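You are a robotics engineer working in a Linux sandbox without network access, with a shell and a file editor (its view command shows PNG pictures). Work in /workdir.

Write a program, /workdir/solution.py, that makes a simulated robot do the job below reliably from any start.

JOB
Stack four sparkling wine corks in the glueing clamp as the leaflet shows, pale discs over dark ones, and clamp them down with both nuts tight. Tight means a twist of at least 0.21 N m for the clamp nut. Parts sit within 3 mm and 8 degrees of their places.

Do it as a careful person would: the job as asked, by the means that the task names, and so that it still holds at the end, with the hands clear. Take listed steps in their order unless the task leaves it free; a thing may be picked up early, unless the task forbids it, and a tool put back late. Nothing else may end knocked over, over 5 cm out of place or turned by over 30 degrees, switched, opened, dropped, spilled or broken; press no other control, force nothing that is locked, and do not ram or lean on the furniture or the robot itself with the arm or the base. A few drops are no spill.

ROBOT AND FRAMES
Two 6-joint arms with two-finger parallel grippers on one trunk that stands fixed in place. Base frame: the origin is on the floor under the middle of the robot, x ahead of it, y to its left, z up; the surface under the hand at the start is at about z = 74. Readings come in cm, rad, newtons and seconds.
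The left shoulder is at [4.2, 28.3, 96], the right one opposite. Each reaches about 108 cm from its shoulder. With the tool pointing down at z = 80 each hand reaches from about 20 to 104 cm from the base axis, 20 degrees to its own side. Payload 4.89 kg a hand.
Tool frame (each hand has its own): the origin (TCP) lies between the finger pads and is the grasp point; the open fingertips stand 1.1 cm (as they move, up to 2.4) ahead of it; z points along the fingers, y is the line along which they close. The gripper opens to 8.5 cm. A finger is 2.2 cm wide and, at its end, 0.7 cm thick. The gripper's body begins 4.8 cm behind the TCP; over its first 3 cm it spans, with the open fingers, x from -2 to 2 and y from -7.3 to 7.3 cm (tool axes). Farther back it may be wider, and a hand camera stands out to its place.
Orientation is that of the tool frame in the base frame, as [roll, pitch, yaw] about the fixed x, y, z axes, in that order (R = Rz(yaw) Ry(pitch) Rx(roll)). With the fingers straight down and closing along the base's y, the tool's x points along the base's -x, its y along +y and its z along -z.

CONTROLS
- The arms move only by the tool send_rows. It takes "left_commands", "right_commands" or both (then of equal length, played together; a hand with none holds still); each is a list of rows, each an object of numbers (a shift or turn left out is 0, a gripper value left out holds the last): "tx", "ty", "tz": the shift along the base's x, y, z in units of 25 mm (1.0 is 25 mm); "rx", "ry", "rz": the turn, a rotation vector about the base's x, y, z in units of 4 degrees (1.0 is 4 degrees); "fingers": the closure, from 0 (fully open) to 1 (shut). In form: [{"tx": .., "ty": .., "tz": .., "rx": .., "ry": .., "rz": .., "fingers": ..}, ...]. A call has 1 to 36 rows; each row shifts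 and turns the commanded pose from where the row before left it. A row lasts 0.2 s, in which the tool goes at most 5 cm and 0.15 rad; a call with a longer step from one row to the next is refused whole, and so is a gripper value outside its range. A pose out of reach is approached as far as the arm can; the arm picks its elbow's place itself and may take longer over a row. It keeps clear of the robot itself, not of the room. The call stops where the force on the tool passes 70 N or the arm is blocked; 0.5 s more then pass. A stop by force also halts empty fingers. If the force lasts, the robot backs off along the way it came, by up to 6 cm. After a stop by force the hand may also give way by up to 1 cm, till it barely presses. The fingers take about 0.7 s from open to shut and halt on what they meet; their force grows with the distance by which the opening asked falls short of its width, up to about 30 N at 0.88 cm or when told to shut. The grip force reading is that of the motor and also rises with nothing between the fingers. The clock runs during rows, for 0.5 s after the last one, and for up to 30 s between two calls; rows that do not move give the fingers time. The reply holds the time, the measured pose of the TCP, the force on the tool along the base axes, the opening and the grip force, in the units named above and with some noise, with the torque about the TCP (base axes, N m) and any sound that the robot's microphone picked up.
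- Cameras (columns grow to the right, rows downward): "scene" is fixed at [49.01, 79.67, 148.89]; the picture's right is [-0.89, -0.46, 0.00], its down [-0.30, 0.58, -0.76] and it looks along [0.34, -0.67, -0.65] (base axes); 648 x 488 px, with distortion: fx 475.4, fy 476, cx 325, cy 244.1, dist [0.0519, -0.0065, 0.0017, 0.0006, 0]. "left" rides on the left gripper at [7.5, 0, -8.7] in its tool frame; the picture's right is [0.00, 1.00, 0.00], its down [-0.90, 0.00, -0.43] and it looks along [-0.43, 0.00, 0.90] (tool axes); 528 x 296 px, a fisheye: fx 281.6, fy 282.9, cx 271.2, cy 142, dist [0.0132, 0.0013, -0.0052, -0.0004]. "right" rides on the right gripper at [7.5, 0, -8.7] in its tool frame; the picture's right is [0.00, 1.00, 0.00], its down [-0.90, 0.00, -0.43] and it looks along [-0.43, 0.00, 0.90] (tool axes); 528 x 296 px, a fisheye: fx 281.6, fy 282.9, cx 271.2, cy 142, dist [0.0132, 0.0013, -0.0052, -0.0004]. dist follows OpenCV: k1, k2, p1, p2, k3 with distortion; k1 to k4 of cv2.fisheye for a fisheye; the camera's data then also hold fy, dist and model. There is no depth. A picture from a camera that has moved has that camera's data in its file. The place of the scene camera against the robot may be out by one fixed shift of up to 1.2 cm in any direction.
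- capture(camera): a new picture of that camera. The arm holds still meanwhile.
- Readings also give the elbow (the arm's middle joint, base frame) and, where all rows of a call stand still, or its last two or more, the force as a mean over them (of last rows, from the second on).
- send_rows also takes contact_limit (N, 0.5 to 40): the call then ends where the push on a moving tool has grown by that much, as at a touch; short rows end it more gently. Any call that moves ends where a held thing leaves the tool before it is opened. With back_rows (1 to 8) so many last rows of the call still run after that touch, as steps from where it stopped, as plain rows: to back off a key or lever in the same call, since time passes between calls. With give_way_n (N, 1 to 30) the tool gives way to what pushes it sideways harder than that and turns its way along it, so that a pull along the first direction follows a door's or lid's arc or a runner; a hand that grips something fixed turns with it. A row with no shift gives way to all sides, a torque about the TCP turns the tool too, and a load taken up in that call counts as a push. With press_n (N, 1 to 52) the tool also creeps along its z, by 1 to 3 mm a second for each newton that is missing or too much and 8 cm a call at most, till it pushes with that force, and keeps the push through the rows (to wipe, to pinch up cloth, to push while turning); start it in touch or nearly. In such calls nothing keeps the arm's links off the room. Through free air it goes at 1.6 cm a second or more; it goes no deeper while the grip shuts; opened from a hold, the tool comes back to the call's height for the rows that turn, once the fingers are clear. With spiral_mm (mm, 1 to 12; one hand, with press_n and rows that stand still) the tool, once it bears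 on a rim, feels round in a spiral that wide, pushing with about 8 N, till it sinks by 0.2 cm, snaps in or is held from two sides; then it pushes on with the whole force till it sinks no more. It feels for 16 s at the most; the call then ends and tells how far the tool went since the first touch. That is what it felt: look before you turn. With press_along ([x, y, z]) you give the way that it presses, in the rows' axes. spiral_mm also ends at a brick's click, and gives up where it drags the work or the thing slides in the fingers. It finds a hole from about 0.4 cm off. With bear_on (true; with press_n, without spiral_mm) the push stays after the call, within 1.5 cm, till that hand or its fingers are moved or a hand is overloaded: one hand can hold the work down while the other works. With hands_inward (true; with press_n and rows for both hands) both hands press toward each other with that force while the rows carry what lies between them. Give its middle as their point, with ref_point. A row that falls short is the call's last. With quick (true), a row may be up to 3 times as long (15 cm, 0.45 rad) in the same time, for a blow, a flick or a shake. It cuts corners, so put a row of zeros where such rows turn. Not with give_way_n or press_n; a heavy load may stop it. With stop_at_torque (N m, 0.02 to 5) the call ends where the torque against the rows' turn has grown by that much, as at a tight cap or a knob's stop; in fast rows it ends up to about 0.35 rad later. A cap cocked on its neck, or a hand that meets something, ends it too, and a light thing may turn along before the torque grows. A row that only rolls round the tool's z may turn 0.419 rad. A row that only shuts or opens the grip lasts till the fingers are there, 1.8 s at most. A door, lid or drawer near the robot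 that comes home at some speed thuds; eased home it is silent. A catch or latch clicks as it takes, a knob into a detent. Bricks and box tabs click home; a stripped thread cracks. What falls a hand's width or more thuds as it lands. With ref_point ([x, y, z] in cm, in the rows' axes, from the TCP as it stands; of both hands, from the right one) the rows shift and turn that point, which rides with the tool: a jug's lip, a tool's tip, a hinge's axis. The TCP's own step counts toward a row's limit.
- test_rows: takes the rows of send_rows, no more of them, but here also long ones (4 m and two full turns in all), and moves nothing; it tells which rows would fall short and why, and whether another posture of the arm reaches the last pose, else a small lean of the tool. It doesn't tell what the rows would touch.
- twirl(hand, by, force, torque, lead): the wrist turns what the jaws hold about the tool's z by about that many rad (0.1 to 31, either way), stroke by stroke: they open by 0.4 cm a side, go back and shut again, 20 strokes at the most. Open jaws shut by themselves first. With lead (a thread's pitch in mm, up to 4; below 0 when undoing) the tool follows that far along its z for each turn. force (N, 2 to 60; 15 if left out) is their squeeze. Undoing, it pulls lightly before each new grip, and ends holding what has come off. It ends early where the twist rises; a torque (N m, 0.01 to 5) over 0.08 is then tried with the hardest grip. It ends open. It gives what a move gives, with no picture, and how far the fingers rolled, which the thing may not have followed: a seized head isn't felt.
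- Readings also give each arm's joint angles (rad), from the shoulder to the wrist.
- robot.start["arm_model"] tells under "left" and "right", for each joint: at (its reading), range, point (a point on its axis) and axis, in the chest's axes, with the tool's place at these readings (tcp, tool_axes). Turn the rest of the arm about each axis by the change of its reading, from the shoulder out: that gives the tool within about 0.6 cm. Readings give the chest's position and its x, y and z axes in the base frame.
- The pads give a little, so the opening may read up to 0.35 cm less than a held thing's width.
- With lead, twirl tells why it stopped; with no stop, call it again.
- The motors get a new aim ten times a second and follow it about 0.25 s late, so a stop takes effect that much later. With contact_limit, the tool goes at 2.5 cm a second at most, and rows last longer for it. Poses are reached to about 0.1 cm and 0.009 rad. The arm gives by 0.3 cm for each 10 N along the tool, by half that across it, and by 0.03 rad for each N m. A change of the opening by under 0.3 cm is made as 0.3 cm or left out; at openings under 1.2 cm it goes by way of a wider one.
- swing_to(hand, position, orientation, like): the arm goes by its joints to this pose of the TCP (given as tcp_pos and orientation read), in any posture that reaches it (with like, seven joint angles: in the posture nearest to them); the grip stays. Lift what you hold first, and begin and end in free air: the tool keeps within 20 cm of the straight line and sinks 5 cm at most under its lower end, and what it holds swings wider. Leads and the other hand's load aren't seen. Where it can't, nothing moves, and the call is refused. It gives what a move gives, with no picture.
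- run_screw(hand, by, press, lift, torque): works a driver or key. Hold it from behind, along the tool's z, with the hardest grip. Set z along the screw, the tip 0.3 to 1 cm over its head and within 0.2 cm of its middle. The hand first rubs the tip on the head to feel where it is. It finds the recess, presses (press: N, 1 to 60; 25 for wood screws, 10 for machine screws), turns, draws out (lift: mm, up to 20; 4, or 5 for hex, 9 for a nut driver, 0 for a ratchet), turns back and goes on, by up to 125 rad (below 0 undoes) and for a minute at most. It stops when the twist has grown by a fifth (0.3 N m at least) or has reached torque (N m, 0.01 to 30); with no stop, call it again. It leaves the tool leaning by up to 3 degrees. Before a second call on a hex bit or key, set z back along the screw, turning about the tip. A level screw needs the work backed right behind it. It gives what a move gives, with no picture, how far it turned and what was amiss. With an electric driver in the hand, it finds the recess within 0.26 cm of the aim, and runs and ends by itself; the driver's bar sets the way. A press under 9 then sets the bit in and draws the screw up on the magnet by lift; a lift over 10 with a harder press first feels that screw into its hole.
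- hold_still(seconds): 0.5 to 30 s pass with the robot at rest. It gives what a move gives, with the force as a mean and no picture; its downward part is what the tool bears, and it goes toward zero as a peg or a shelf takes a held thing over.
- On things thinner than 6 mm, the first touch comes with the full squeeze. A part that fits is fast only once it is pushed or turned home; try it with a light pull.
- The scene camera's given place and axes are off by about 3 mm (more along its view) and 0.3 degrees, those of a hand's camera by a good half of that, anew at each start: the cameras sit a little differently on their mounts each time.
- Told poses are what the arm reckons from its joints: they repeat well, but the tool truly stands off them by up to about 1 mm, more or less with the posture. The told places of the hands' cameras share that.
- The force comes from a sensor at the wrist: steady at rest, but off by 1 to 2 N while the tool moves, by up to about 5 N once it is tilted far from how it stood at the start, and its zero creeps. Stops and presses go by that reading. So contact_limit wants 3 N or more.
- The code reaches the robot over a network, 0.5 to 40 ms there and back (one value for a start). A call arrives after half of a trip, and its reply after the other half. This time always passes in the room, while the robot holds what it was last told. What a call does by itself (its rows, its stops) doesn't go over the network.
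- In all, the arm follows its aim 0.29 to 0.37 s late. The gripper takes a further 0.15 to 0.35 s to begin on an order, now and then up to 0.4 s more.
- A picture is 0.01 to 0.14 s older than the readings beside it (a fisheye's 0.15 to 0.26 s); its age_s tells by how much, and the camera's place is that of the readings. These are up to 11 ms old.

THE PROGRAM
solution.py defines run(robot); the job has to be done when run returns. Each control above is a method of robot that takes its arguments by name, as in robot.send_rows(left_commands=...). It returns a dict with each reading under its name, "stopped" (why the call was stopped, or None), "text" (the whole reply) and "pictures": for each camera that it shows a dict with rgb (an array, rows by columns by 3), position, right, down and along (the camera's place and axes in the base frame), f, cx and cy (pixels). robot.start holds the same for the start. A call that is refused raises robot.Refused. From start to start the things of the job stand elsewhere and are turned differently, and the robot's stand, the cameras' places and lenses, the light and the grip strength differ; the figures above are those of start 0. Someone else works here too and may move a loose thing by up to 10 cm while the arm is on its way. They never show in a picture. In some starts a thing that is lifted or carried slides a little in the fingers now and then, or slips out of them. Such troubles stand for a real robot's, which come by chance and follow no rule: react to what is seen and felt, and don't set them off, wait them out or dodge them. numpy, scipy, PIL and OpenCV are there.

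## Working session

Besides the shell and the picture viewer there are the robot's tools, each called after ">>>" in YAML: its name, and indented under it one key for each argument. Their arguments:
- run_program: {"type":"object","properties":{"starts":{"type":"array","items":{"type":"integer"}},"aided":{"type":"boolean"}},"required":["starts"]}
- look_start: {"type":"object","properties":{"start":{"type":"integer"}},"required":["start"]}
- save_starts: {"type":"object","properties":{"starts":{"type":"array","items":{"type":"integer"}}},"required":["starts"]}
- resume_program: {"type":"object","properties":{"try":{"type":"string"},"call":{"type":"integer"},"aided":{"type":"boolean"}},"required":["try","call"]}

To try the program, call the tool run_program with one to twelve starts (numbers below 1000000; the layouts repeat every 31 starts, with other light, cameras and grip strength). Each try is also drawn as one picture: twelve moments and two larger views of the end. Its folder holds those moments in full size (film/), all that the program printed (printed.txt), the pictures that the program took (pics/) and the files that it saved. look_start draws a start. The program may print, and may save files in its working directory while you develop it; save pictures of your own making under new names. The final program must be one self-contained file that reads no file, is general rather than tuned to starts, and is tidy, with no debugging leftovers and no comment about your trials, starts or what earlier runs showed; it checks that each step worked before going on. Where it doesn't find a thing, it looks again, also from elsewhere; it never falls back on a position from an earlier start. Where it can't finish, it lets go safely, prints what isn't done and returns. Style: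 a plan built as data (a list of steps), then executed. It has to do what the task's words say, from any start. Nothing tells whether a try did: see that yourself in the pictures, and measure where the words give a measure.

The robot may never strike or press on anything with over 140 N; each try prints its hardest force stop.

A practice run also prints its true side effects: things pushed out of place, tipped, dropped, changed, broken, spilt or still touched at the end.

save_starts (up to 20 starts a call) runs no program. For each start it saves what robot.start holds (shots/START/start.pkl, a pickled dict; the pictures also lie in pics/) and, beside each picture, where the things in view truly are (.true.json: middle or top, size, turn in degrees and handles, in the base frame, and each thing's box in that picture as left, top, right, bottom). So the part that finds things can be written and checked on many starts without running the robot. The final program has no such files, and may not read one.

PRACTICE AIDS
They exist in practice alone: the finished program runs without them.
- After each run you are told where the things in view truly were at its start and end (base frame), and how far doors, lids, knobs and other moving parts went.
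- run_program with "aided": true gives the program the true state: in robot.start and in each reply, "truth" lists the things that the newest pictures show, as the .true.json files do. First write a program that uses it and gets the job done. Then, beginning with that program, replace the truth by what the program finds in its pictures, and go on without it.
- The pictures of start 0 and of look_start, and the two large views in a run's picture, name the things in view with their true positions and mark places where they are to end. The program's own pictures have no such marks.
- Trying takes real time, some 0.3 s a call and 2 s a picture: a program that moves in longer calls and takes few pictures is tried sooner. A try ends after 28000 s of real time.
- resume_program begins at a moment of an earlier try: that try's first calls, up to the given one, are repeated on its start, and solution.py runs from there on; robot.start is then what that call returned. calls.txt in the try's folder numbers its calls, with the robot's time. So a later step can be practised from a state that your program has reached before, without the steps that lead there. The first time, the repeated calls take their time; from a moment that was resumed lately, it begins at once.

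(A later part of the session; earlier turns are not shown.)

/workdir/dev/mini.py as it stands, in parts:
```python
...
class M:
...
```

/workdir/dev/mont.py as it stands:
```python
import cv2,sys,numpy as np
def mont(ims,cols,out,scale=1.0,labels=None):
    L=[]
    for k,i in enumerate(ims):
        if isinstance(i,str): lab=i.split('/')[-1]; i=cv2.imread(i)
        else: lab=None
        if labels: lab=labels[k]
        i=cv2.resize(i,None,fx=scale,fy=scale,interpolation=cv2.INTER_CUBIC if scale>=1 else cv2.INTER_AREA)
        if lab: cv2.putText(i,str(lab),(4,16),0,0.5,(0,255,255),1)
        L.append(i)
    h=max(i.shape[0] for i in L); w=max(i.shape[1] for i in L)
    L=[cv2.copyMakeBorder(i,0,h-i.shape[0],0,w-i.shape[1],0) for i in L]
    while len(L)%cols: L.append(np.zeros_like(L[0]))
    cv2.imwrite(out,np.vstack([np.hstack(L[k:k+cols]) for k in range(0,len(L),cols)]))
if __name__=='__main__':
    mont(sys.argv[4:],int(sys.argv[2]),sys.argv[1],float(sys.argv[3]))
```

View /workdir/tmp/a.png

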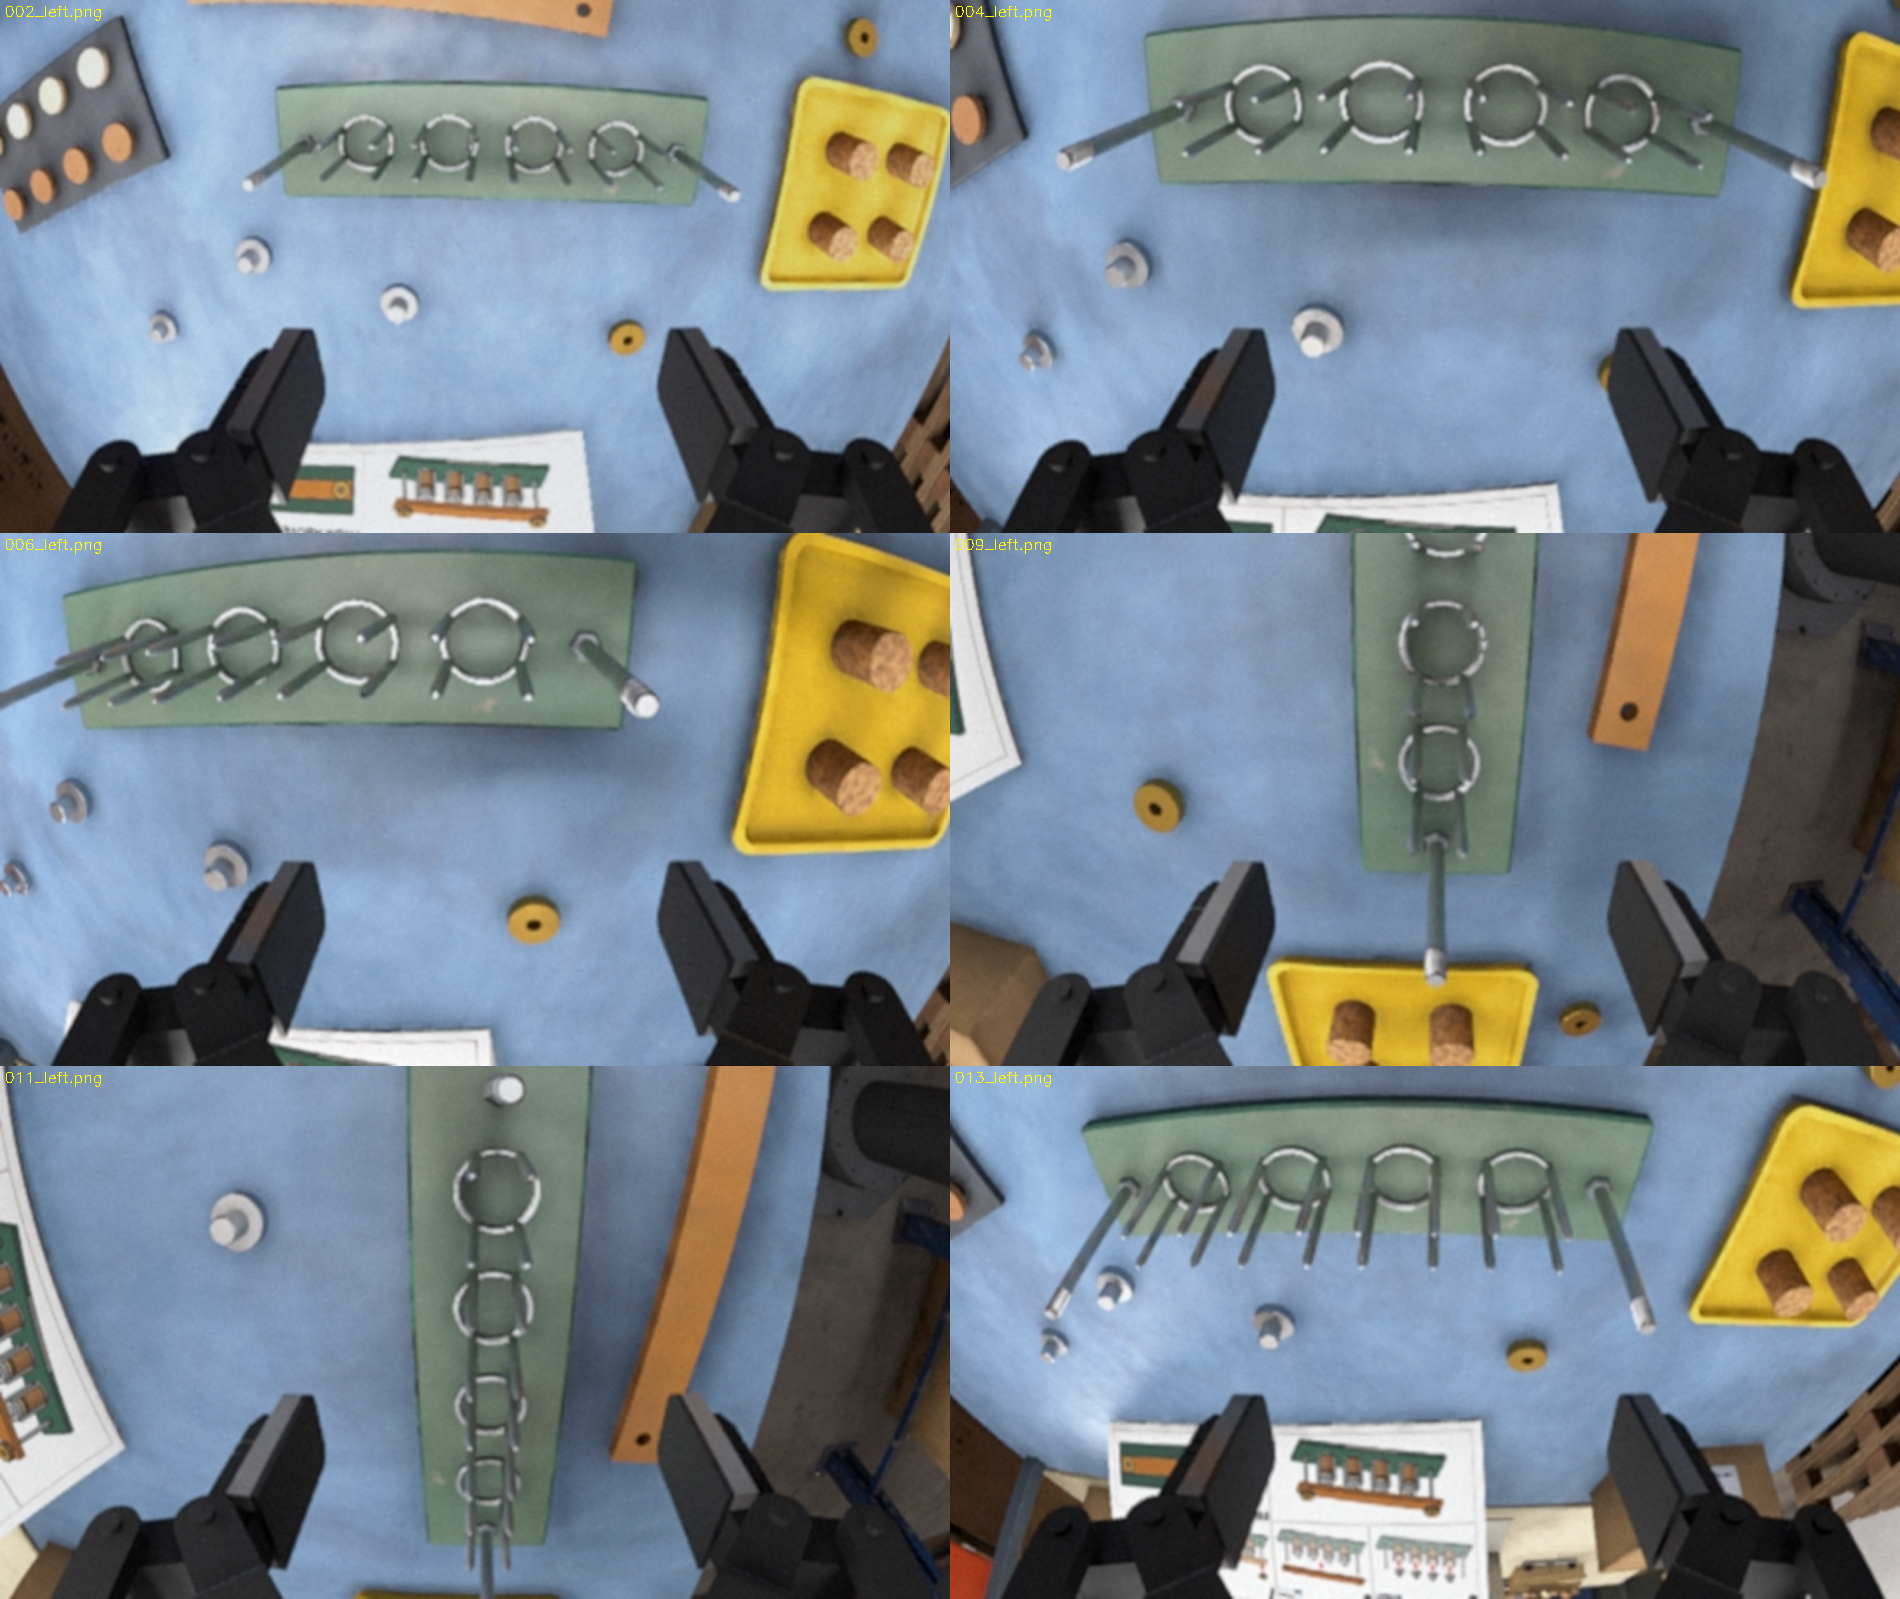

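```bash
cd /workdir && P=runs/003_start0/pics; python3 dev/mont.py tmp/a.png 3 1.25 $P/017_left.png $P/020_left.png $P/024_left.png $P/026_left.png $P/034_right.png $P/036_right.png $P/038_right.png $P/049_right.png $P/052_right.png
python3 -c "
import cv2
im=cv2.imread('runs/003_start0/pics/030_left.png')
cv2.imwrite('tmp/b.png',cv2.resize(cv2.rotate(im,cv2.ROTATE_180),None,fx=3,fy=3,interpolation=cv2.INTER_CUBIC))"
```

```text
(no output)
```

View /workdir/tmp/a.png

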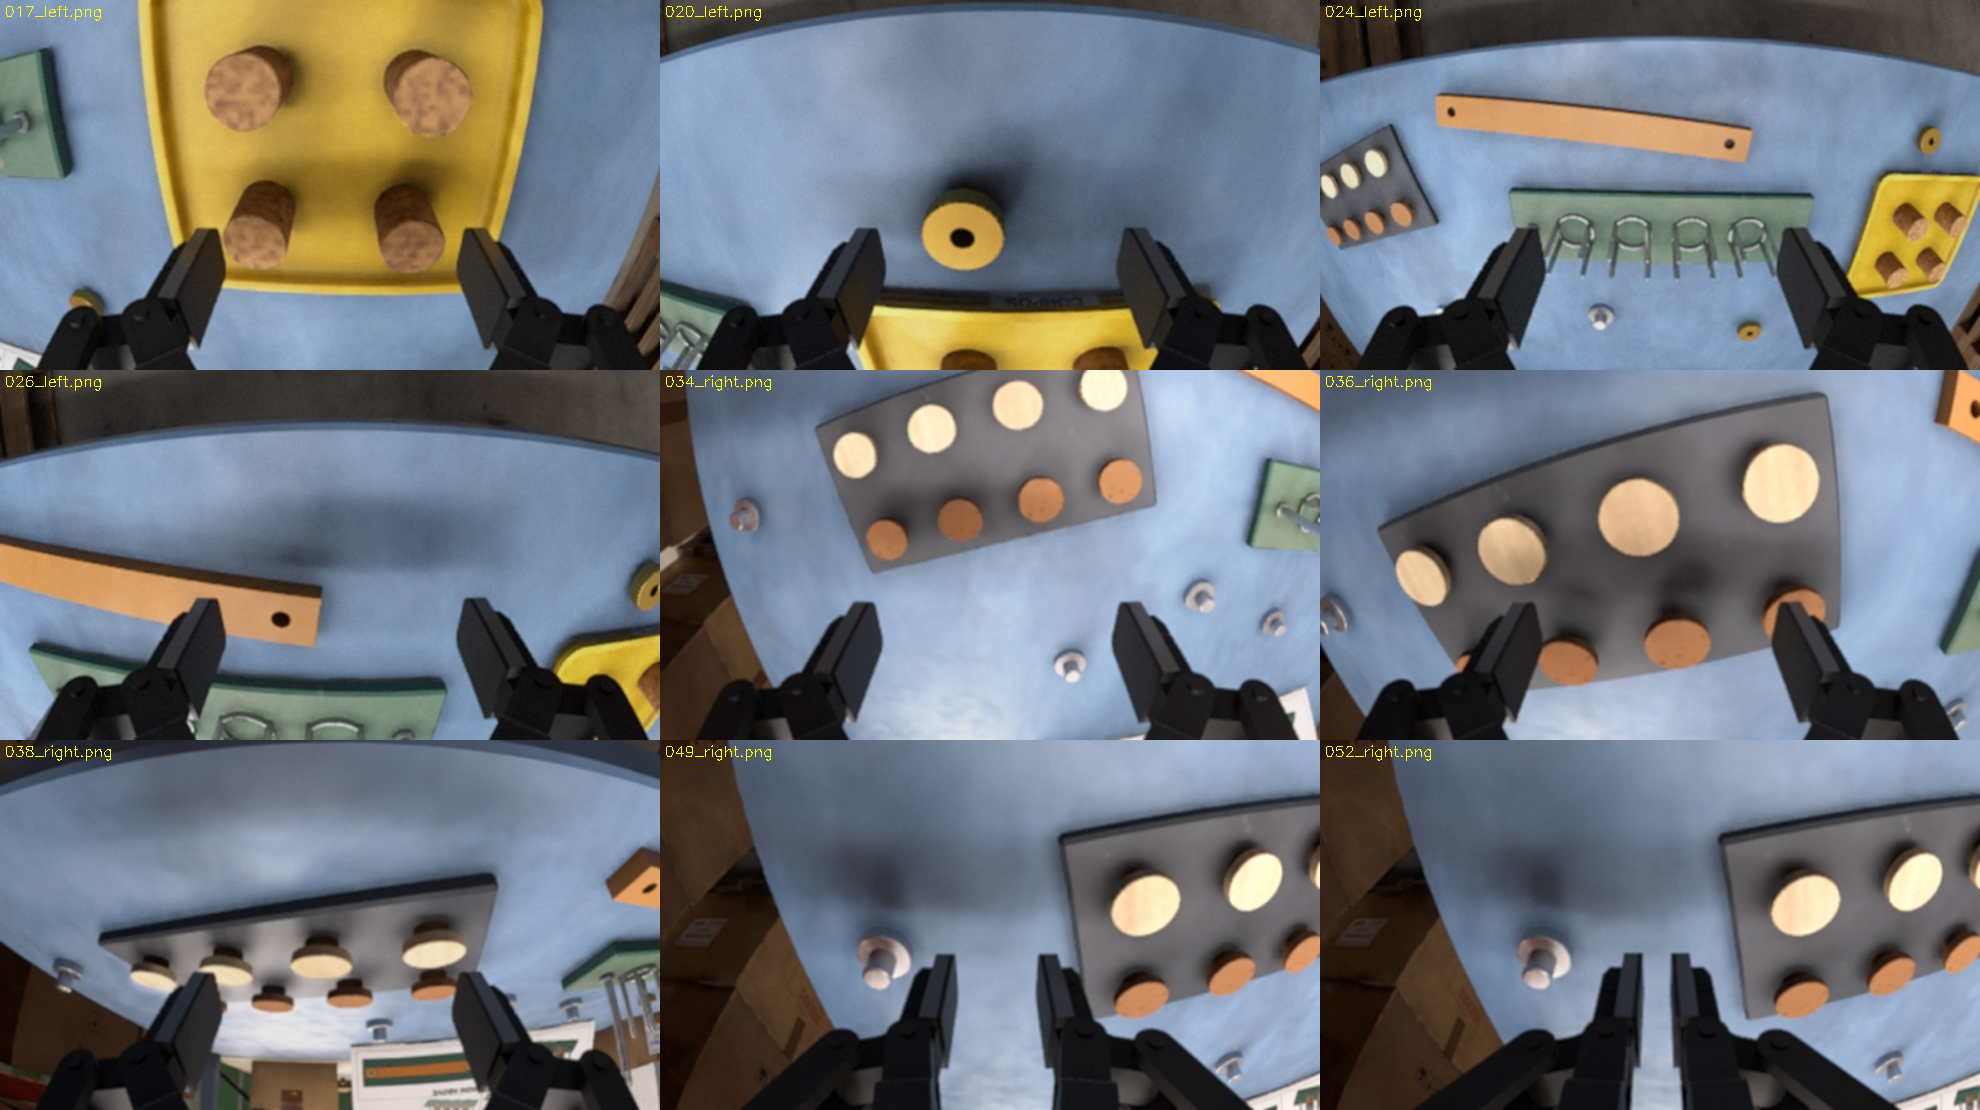

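View /workdir/tmp/b.png

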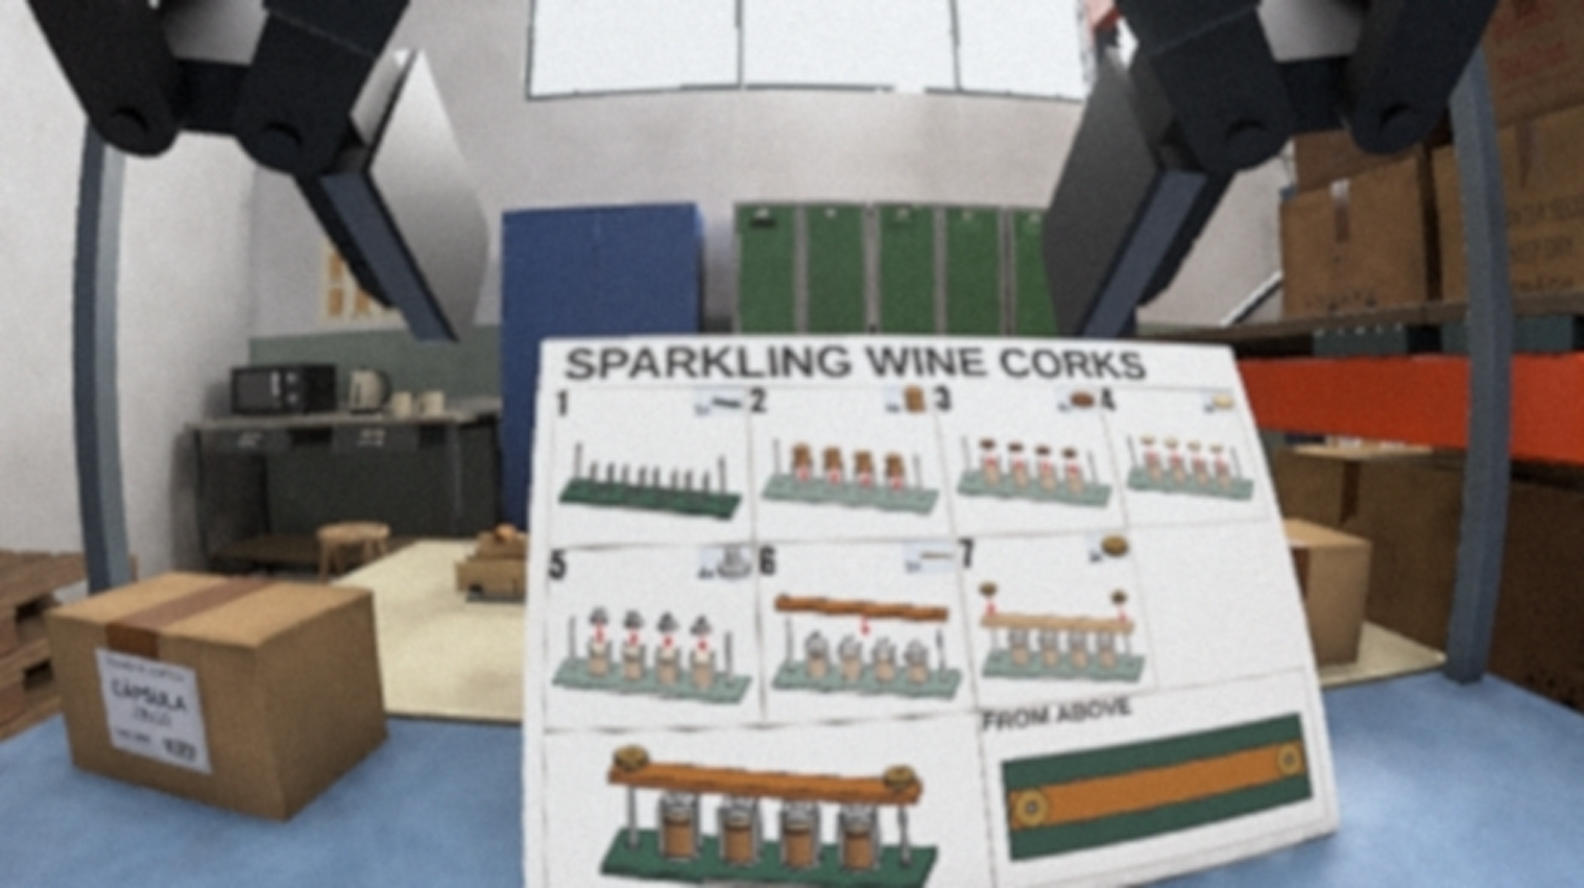

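```bash
cd /workdir && cat > dev/cam.py <<'EOF'
import numpy as np, cv2, pickle, json
class Cam:
    def __init__(s,p):
        s.p=np.array(p['position'],float); R=np.array([p['right'],p['down'],p['along']],float)
        u,_,vt=np.linalg.svd(R); s.R=u@vt
        s.fx,s.fy,s.cx,s.cy=p['f'],p.get('fy',p['f']),p['cx'],p['cy']; s.d=np.array(p['dist'],float); s.fish=p['model']=='fisheye'
        s.rgb=p.get('rgb'); s.K=np.array([[s.fx,0,s.cx],[0,s.fy,s.cy],[0,0,1]])
    def proj(s,P):
        q=(np.asarray(P,float)-s.p)@s.R.T; x,y,z=q[...,0],q[...,1],q[...,2]
        if s.fish:
            r=np.hypot(x,y)+1e-12; t=np.arctan2(r,z); t2=t*t; k=s.d
            m=t*(1+t2*(k[0]+t2*(k[1]+t2*(k[2]+t2*k[3]))))/r; a,b=x*m,y*m
        else:
            x=x/z;y=y/z;r2=x*x+y*y;k=s.d;m=1+r2*(k[0]+r2*(k[1]+r2*k[4]))
            a=x*m+2*k[2]*x*y+k[3]*(r2+2*x*x); b=y*m+k[2]*(r2+2*y*y)+2*k[3]*x*y
        return np.stack([s.fx*a+s.cx,s.fy*b+s.cy],-1)
    def ray(s,uv):
        uv=np.asarray(uv,float); sh=uv.shape[:-1]; uv=uv.reshape(-1,2)
        if s.fish:
            a=(uv[:,0]-s.cx)/s.fx; b=(uv[:,1]-s.cy)/s.fy; r=np.hypot(a,b)+1e-12; t=r.copy(); k=s.d
            for _ in range(6): t2=t*t; t=r/(1+t2*(k[0]+t2*(k[1]+t2*(k[2]+t2*k[3]))))
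            q=np.stack([a/r*np.sin(t),b/r*np.sin(t),np.cos(t)],-1)
        else:
            n=cv2.undistortPoints(uv[:,None],s.K,s.d)[:,0]; q=np.c_[n,np.ones(len(n))]; q/=np.linalg.norm(q,axis=1)[:,None]
        return (q@s.R).reshape(sh+(3,))
    def hit(s,uv,z):
        d=s.ray(uv); return s.p+d*((z-s.p[2])/d[...,2])[...,None]
    def ortho(s,x0,x1,y0,y1,z,res):
        X,Y=np.meshgrid(np.arange(x1,x0,-res),np.arange(y1,y0,-res),indexing='ij')
        uv=s.proj(np.stack([X,Y,np.full_like(X,z)],-1)).astype(np.float32)
        return cv2.remap(s.rgb,uv[...,0],uv[...,1],cv2.INTER_CUBIC)
def tri(cams,uvs):
    A=np.zeros((3,3));b=np.zeros(3)
    for c,uv in zip(cams,uvs):
        d=c.ray(uv); M=np.eye(3)-np.outer(d,d); A+=M; b+=M@c.p
    P=np.linalg.solve(A,b); return P,[np.linalg.norm(c.proj(P)-uv) for c,uv in zip(cams,uvs)]
def load(path):
    p=json.load(open(path+'.json')); p['rgb']=cv2.imread(path+'.png')[...,::-1].copy(); return Cam(p)
np.set_printoptions(precision=2,suppress=True,linewidth=160)
EOF
cat > tmp/t.py <<'EOF'
import sys; sys.path.insert(0,'dev')
from cam import *; from mont import mont
ims=[]
for i in [0,2,9,14,16,21,28,30]:
    c=load(f'shots/{i}/pics/000_scene')
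    o=c.ortho(50,135,-70,80,74,0.25)[...,::-1].copy()
    for x in range(50,135,10): cv2.line(o,(0,int((135-x)*4)),(12,int((135-x)*4)),(0,255,255)); cv2.putText(o,str(x),(14,int((135-x)*4)+4),0,.35,(0,255,255))
    for y in range(-60,80,10): cv2.line(o,(int((80-y)*4),340),(int((80-y)*4),328),(0,255,255)); cv2.putText(o,str(y),(int((80-y)*4)-8,325),0,.35,(0,255,255))
    ims.append(o)
mont(ims,3,'tmp/a.png',1,labels=[0,2,9,14,16,21,28,30])
EOF
python3 tmp/t.py
```

```text
(no output)
```

View /workdir/tmp/a.png

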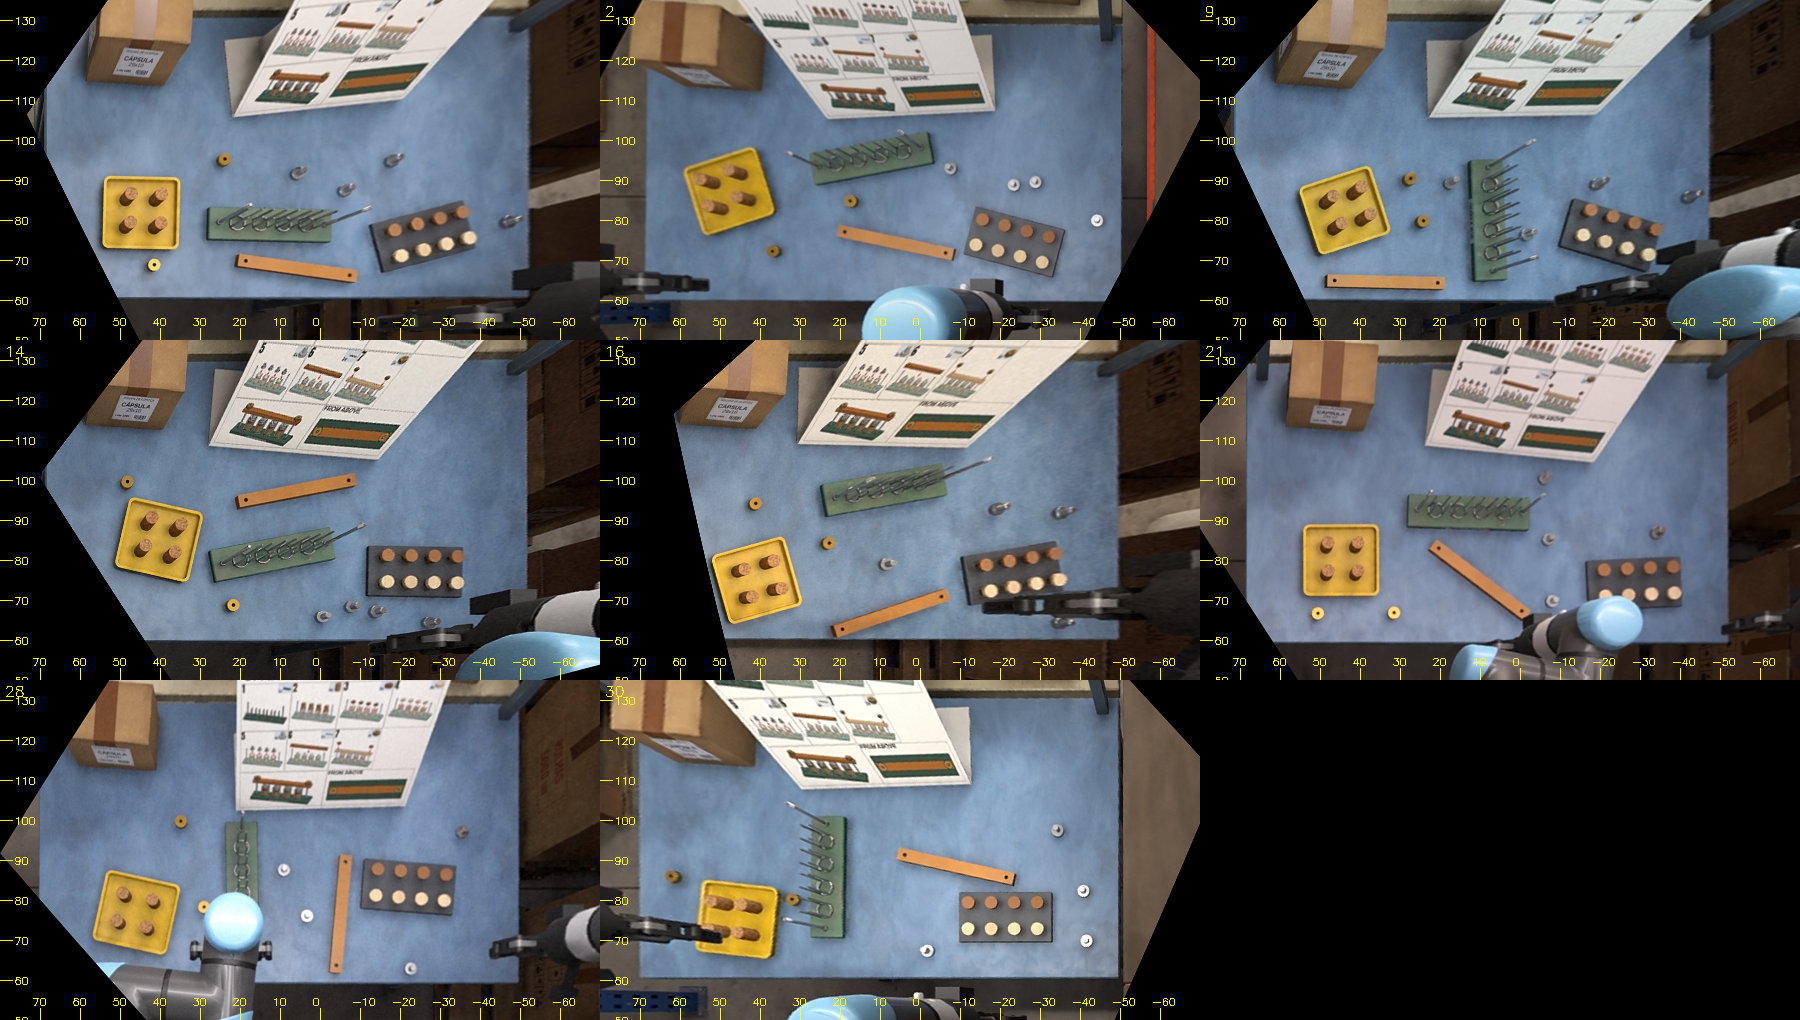

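```bash
cd /workdir && cat > tmp/t.py <<'EOF'
import sys; sys.path.insert(0,'dev')
from cam import *; from mont import mont
# rack beam: orange pixels -> slope in the y-z plane as seen from each camera
import glob
def slopes(c):
    hsv=cv2.cvtColor(c.rgb,cv2.COLOR_RGB2HSV)
    m=((hsv[...,0]<9)|(hsv[...,0]>175))&(hsv[...,1]>170)&(hsv[...,2]>80)
    m=cv2.morphologyEx(m.astype('u1'),cv2.MORPH_OPEN,np.ones((5,5)))
    v,u=np.nonzero(m)
    if len(u)<300: return None
    d=c.ray(np.c_[u,v]); a=np.degrees(np.arctan2(d[:,2],-d[:,1]))
    h,e=np.histogram(a,bins=np.arange(-180,180,.25)); h=np.convolve(h,np.ones(3),'same')
    k=h.argmax(); lo=hi=k
    while h[lo]>0.25*h[k]: lo-=1
    while h[hi]>0.25*h[k]: hi+=1
    return e[lo+1],e[hi]
for f in ['shots/0/pics/000_scene','shots/0/pics/000_right','runs/003_start0/pics/030_left']:
    c=load(f); s=slopes(c); print(f,c.p,s)
    if s:
        for y in (-52,-54,-56,-58,-60,-62): print('  y',y,[round(c.p[2]+np.tan(np.radians(a))*(c.p[1]-y),1) for a in s])
EOF
python3 tmp/t.py
python3 - <<'EOF'
import pickle,numpy as np
S=pickle.load(open('/workdir/runs/003_start0/shots.pkl','rb'))
for s in S[-7:-4]: print(s['name'],s['r_right_tcp_pos'],s['r_right_joint angles'],s['r_right_elbow'])
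EOF
python3 dev/mont.py tmp/a.png 3 1.1 shots/{0,10,18}/pics/000_right.png  shots/{2,6,30}/pics/000_scene.png
```

```text
shots/0/pics/000_scene [ 49.01  79.67 148.89] (np.float64(-22.5), np.float64(-18.5))
  y -52 [np.float64(94.4), np.float64(104.8)]
  y -54 [np.float64(93.5), np.float64(104.2)]
  y -56 [np.float64(92.7), np.float64(103.5)]
  y -58 [np.float64(91.9), np.float64(102.8)]
  y -60 [np.float64(91.0), np.float64(102.2)]
  y -62 [np.float64(90.2), np.float64(101.5)]
shots/0/pics/000_right [ 58.32 -26.71 114.49] (np.float64(-37.5), np.float64(-24.5))
  y -52 [np.float64(95.1), np.float64(103.0)]
  y -54 [np.float64(93.5), np.float64(102.1)]
  y -56 [np.float64(92.0), np.float64(101.1)]
  y -58 [np.float64(90.5), np.float64(100.2)]
  y -60 [np.float64(88.9), np.float64(99.3)]
  y -62 [np.float64(87.4), np.float64(98.4)]
runs/003_start0/pics/030_left [74.66 12.86 97.93] (np.float64(-4.0), np.float64(4.0))
  y -52 [np.float64(93.4), np.float64(102.5)]
  y -54 [np.float64(93.3), np.float64(102.6)]
  y -56 [np.float64(93.1), np.float64(102.7)]
  y -58 [np.float64(93.0), np.float64(102.9)]
  y -60 [np.float64(92.8), np.float64(103.0)]
  y -62 [np.float64(92.7), np.float64(103.2)]Traceback (most recent call last):
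  File "<stdin>", line 3, in <module>
KeyError: 'r_right_tcp_pos'
```

View /workdir/tmp/a.png

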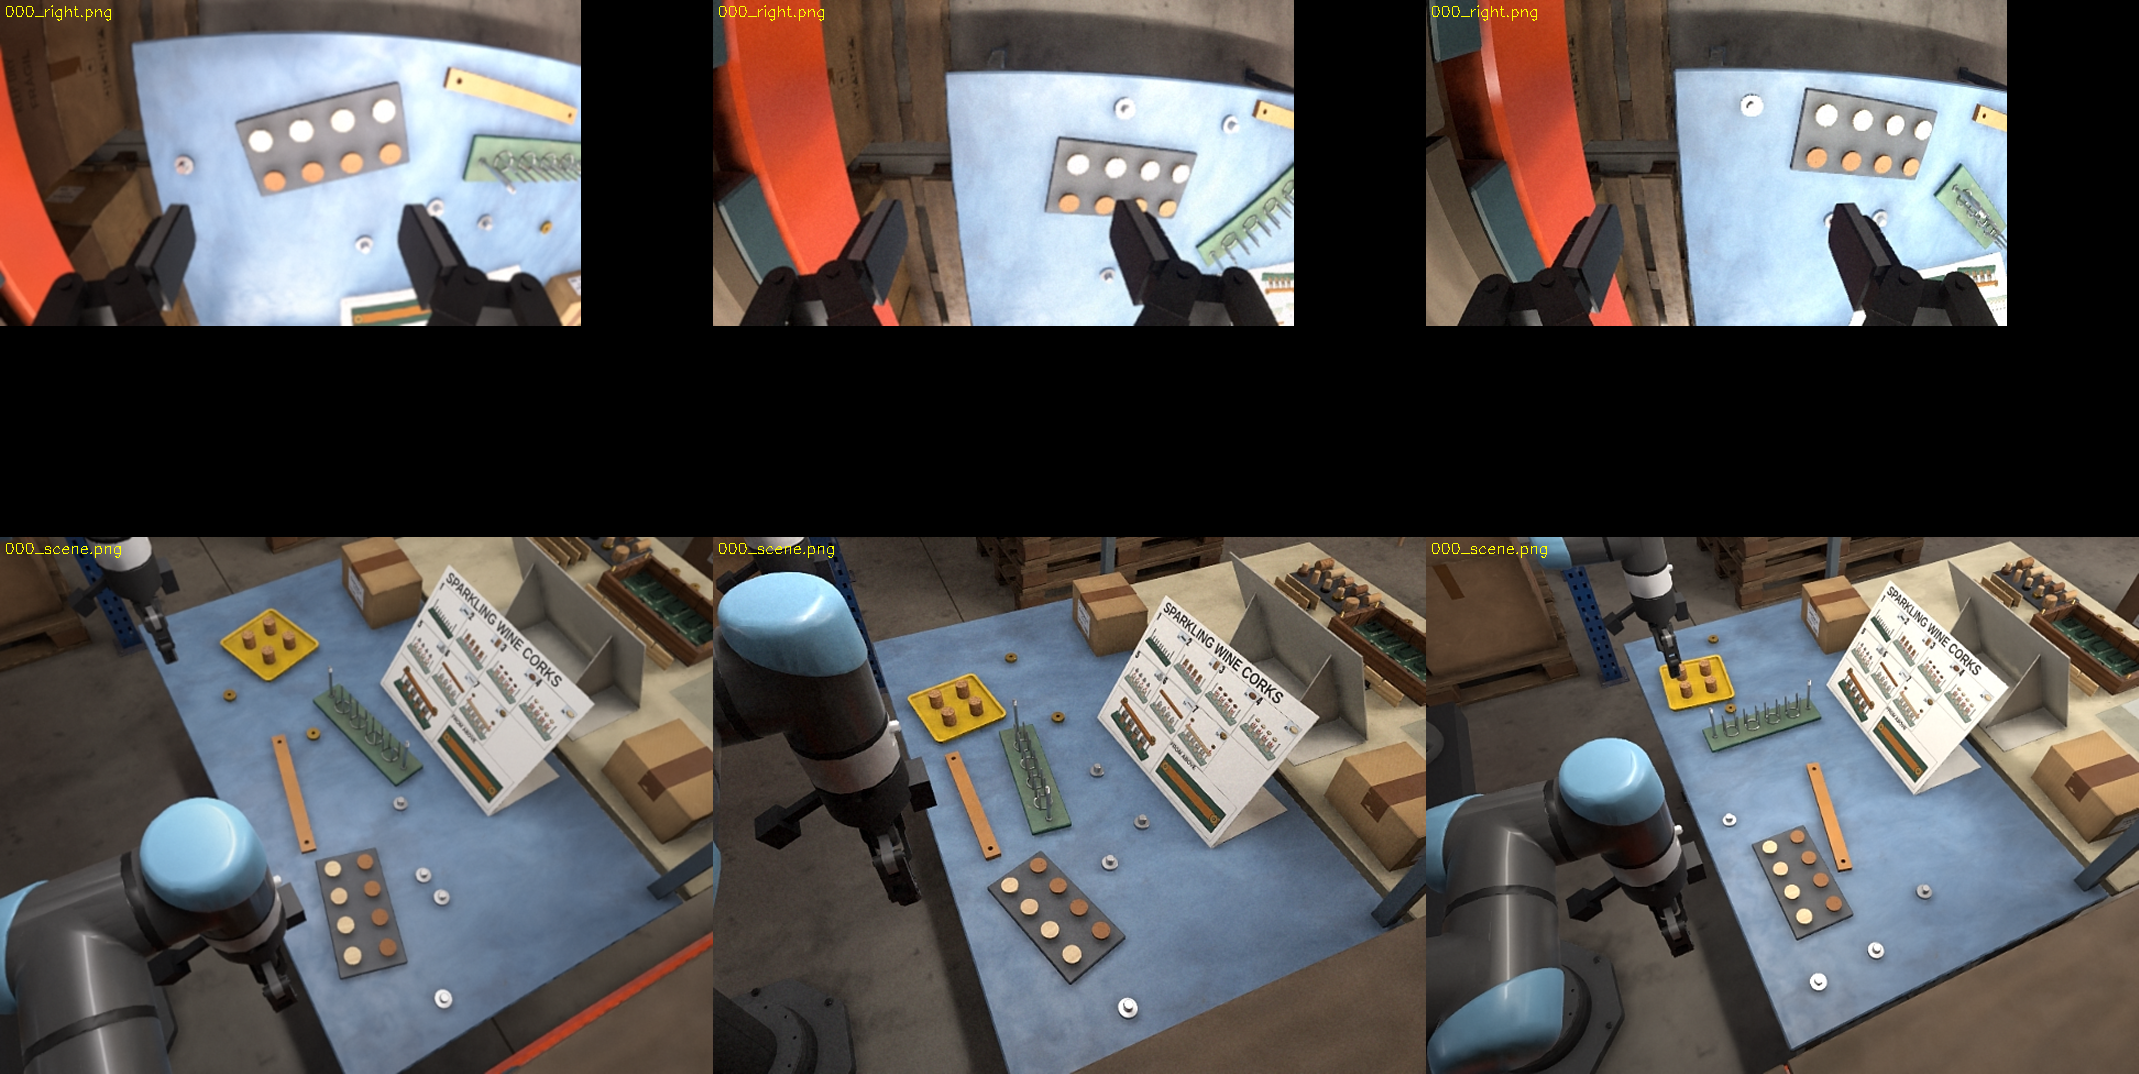

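```bash
cd /workdir && cat > tmp/t.py <<'EOF'
import sys; sys.path.insert(0,'dev')
from cam import *; from mont import mont
P='runs/003_start0/pics/'
def crop(n,x0,y0,w,h,s):
    im=cv2.imread(P+n+'.png')[y0:y0+h,x0:x0+w]
    im=cv2.resize(im,None,fx=s,fy=s,interpolation=cv2.INTER_CUBIC)
    for x in range((x0//10+1)*10,x0+w,10): cv2.line(im,(int((x-x0+.5)*s),0),(int((x-x0+.5)*s),8),(0,0,255)); cv2.putText(im,str(x),(int((x-x0+.5)*s)-10,20),0,.35,(0,0,255))
    for y in range((y0//10+1)*10,y0+h,10): cv2.line(im,(0,int((y-y0+.5)*s)),(8,int((y-y0+.5)*s)),(0,0,255)); cv2.putText(im,str(y),(10,int((y-y0+.5)*s)+4),0,.35,(0,0,255))
    return im
mont([crop('006_left',220,10,160,110,6),crop('011_left',220,0,110,120,5.5),crop('013_left',230,30,160,125,5.5),crop('009_left',220,140,110,120,5.5)],2,'tmp/a.png')
EOF
python3 tmp/t.py
```

```text
(no output)
```

View /workdir/tmp/a.png

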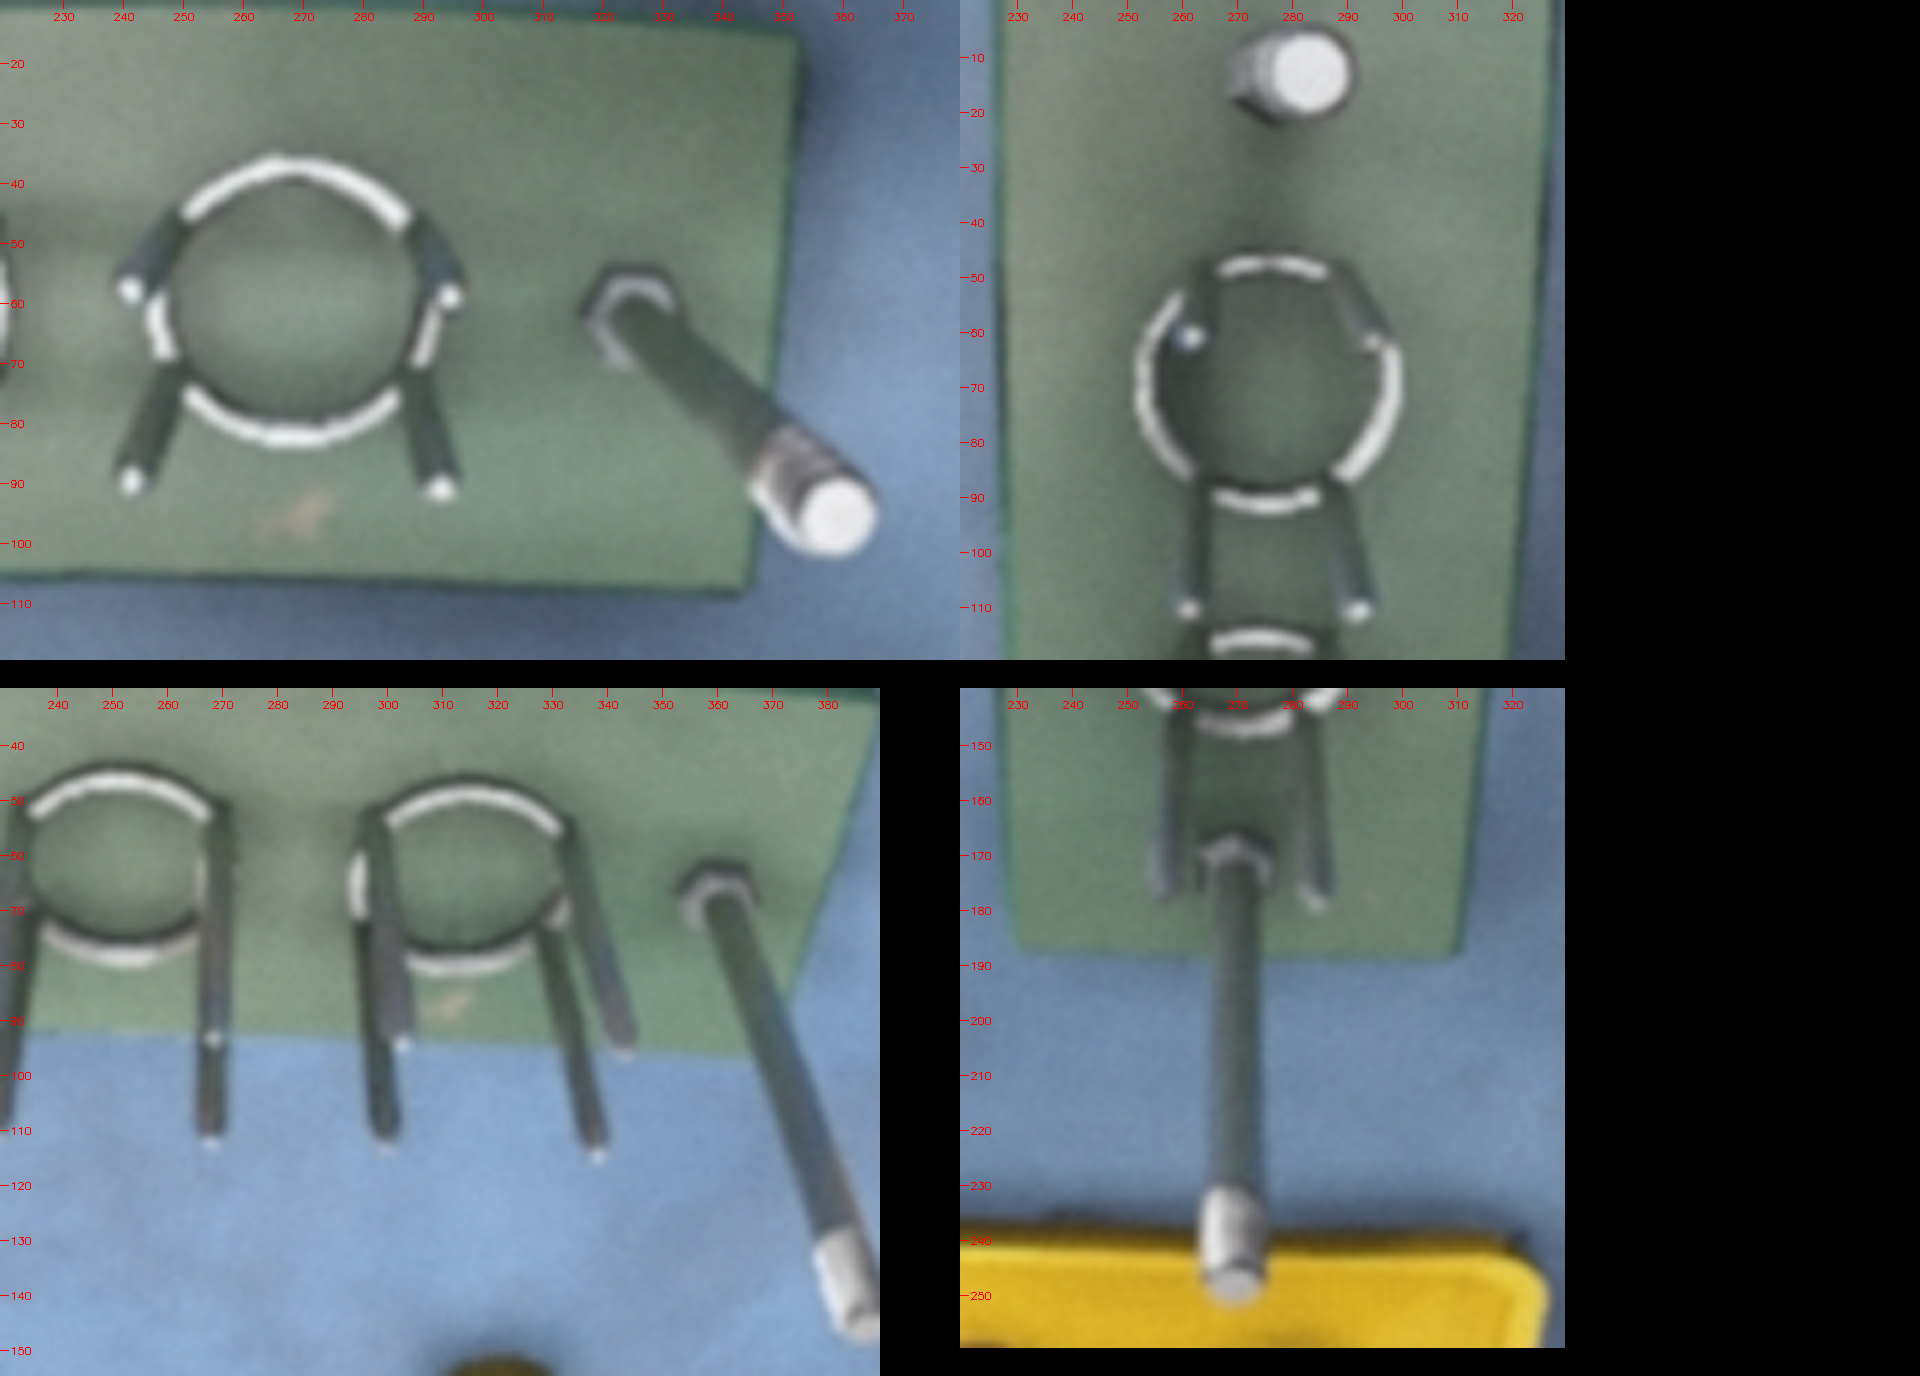

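```bash
cd /workdir && cat > tmp/t.py <<'EOF'
import sys; sys.path.insert(0,'dev')
from cam import *; from mont import mont
P='runs/003_start0/pics/'
C={n:load(P+n) for n in ['002_left','004_left','006_left','009_left','011_left','013_left','020_left','024_left','026_left','049_right','038_right','017_left']}
a,b,c=C['006_left'],C['013_left'],C['009_left']
for u,v in zip([(241.3,57.7),(294.4,58.8),(241.3,89.7),(293,91)],[(302.4,94.3),(343.3,96),(299.8,113.3),(338.3,114.5)]): print('pin',tri([a,b],[u,v]))
print('stud',tri([a,b,c],[(359.2,95.5),(386.5,145),(269.5,248)]))
print('thread start',tri([a,b,c],[(349,87),(381,130),(269,233)]))
print('corner',tri([a,c],[(344,108.5),(230.5,187.5)]))
for z in (75,75.2,75.4,75.6): print(z,a.hit([(268,37.3),(268,82),(245,60),(291.5,61)],z).tolist())
ims=[]
for n,z,x,y,r in [('006_left',81,77.9,23.4,4),('006_left',75.3,77.9,23.4,4),('011_left',81,77.7,7.2,4),('011_left',75.3,77.7,7.2,4),('020_left',75,68.5,43.8,3),('026_left',75,69.5,19,3),('011_left',76.4,90.5,8.1,3),('011_left',74.6,90.5,8.1,3)]:
    im=C[n].ortho(x-r,x+r,y-r,y+r,z,2*r/480)[...,::-1].copy()
    for k in range(0,2*r+1): 
        q=int(k*240/r); cv2.line(im,(q,0),(q,480),(0,0,255)); cv2.line(im,(0,q),(480,q),(0,0,255))
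    ims.append(im)
mont(ims,4,'tmp/a.png')
EOF
python3 tmp/t.py | cut -c1-330
```

```text
pin (array([77.01, 22.19, 81.18]), [np.float64(1.139364905066128), np.float64(0.9048612739685099)])
pin (array([77.07, 25.3 , 81.19]), [np.float64(1.1342407078905719), np.float64(0.8786380748041851)])
pin (array([78.96, 22.14, 81.19]), [np.float64(1.0578148325300885), np.float64(0.8151250860008117)])
pin (array([79.04, 25.26, 81.18]), [np.float64(1.1677923614670114), np.float64(0.8793359857342876)])
stud (array([78.13, 28.11, 84.96]), [np.float64(2.873581314071693), np.float64(1.3264803410467239), np.float64(1.6187113817662728)])
thread start (array([78.13, 28.01, 83.57]), [np.float64(1.7957193100716966), np.float64(0.9486448479785599), np.float64(0.636661370552454)])
corner (array([82.09, 30.28, 74.92]), [np.float64(1.1083519186121382), np.float64(0.9640929858659041)])
75 [[76.2658933713325, 23.736131201388897, 75.0], [79.93344173870275, 23.728223201084745, 75.0], [78.08813122935403, 21.87923208136394, 75.0], [78.17343201716714, 25.624309731935927, 75.0]]
75.2 [[76.25076870521234, 23.738809639455102, 75.2], [79.88598962994381, 23.730971343869363, 75.2], [78.05694452834607, 21.898278074476643, 75.2], [78.1414934361432, 25.610344903977037, 75.2]]
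75.4 [[76.23564403909218, 23.74148807752131, 75.4], [79.83853752118486, 23.733719486653985, 75.4], [78.0257578273381, 21.917324067589348, 75.4], [78.10955485511924, 25.59638007601815, 75.4]]
75.6 [[76.220519372972, 23.744166515587516, 75.6], [79.79108541242591, 23.736467629438607, 75.6], [77.99457112633013, 21.93637006070205, 75.6], [78.0776162740953, 25.58241524805926, 75.6]]
```

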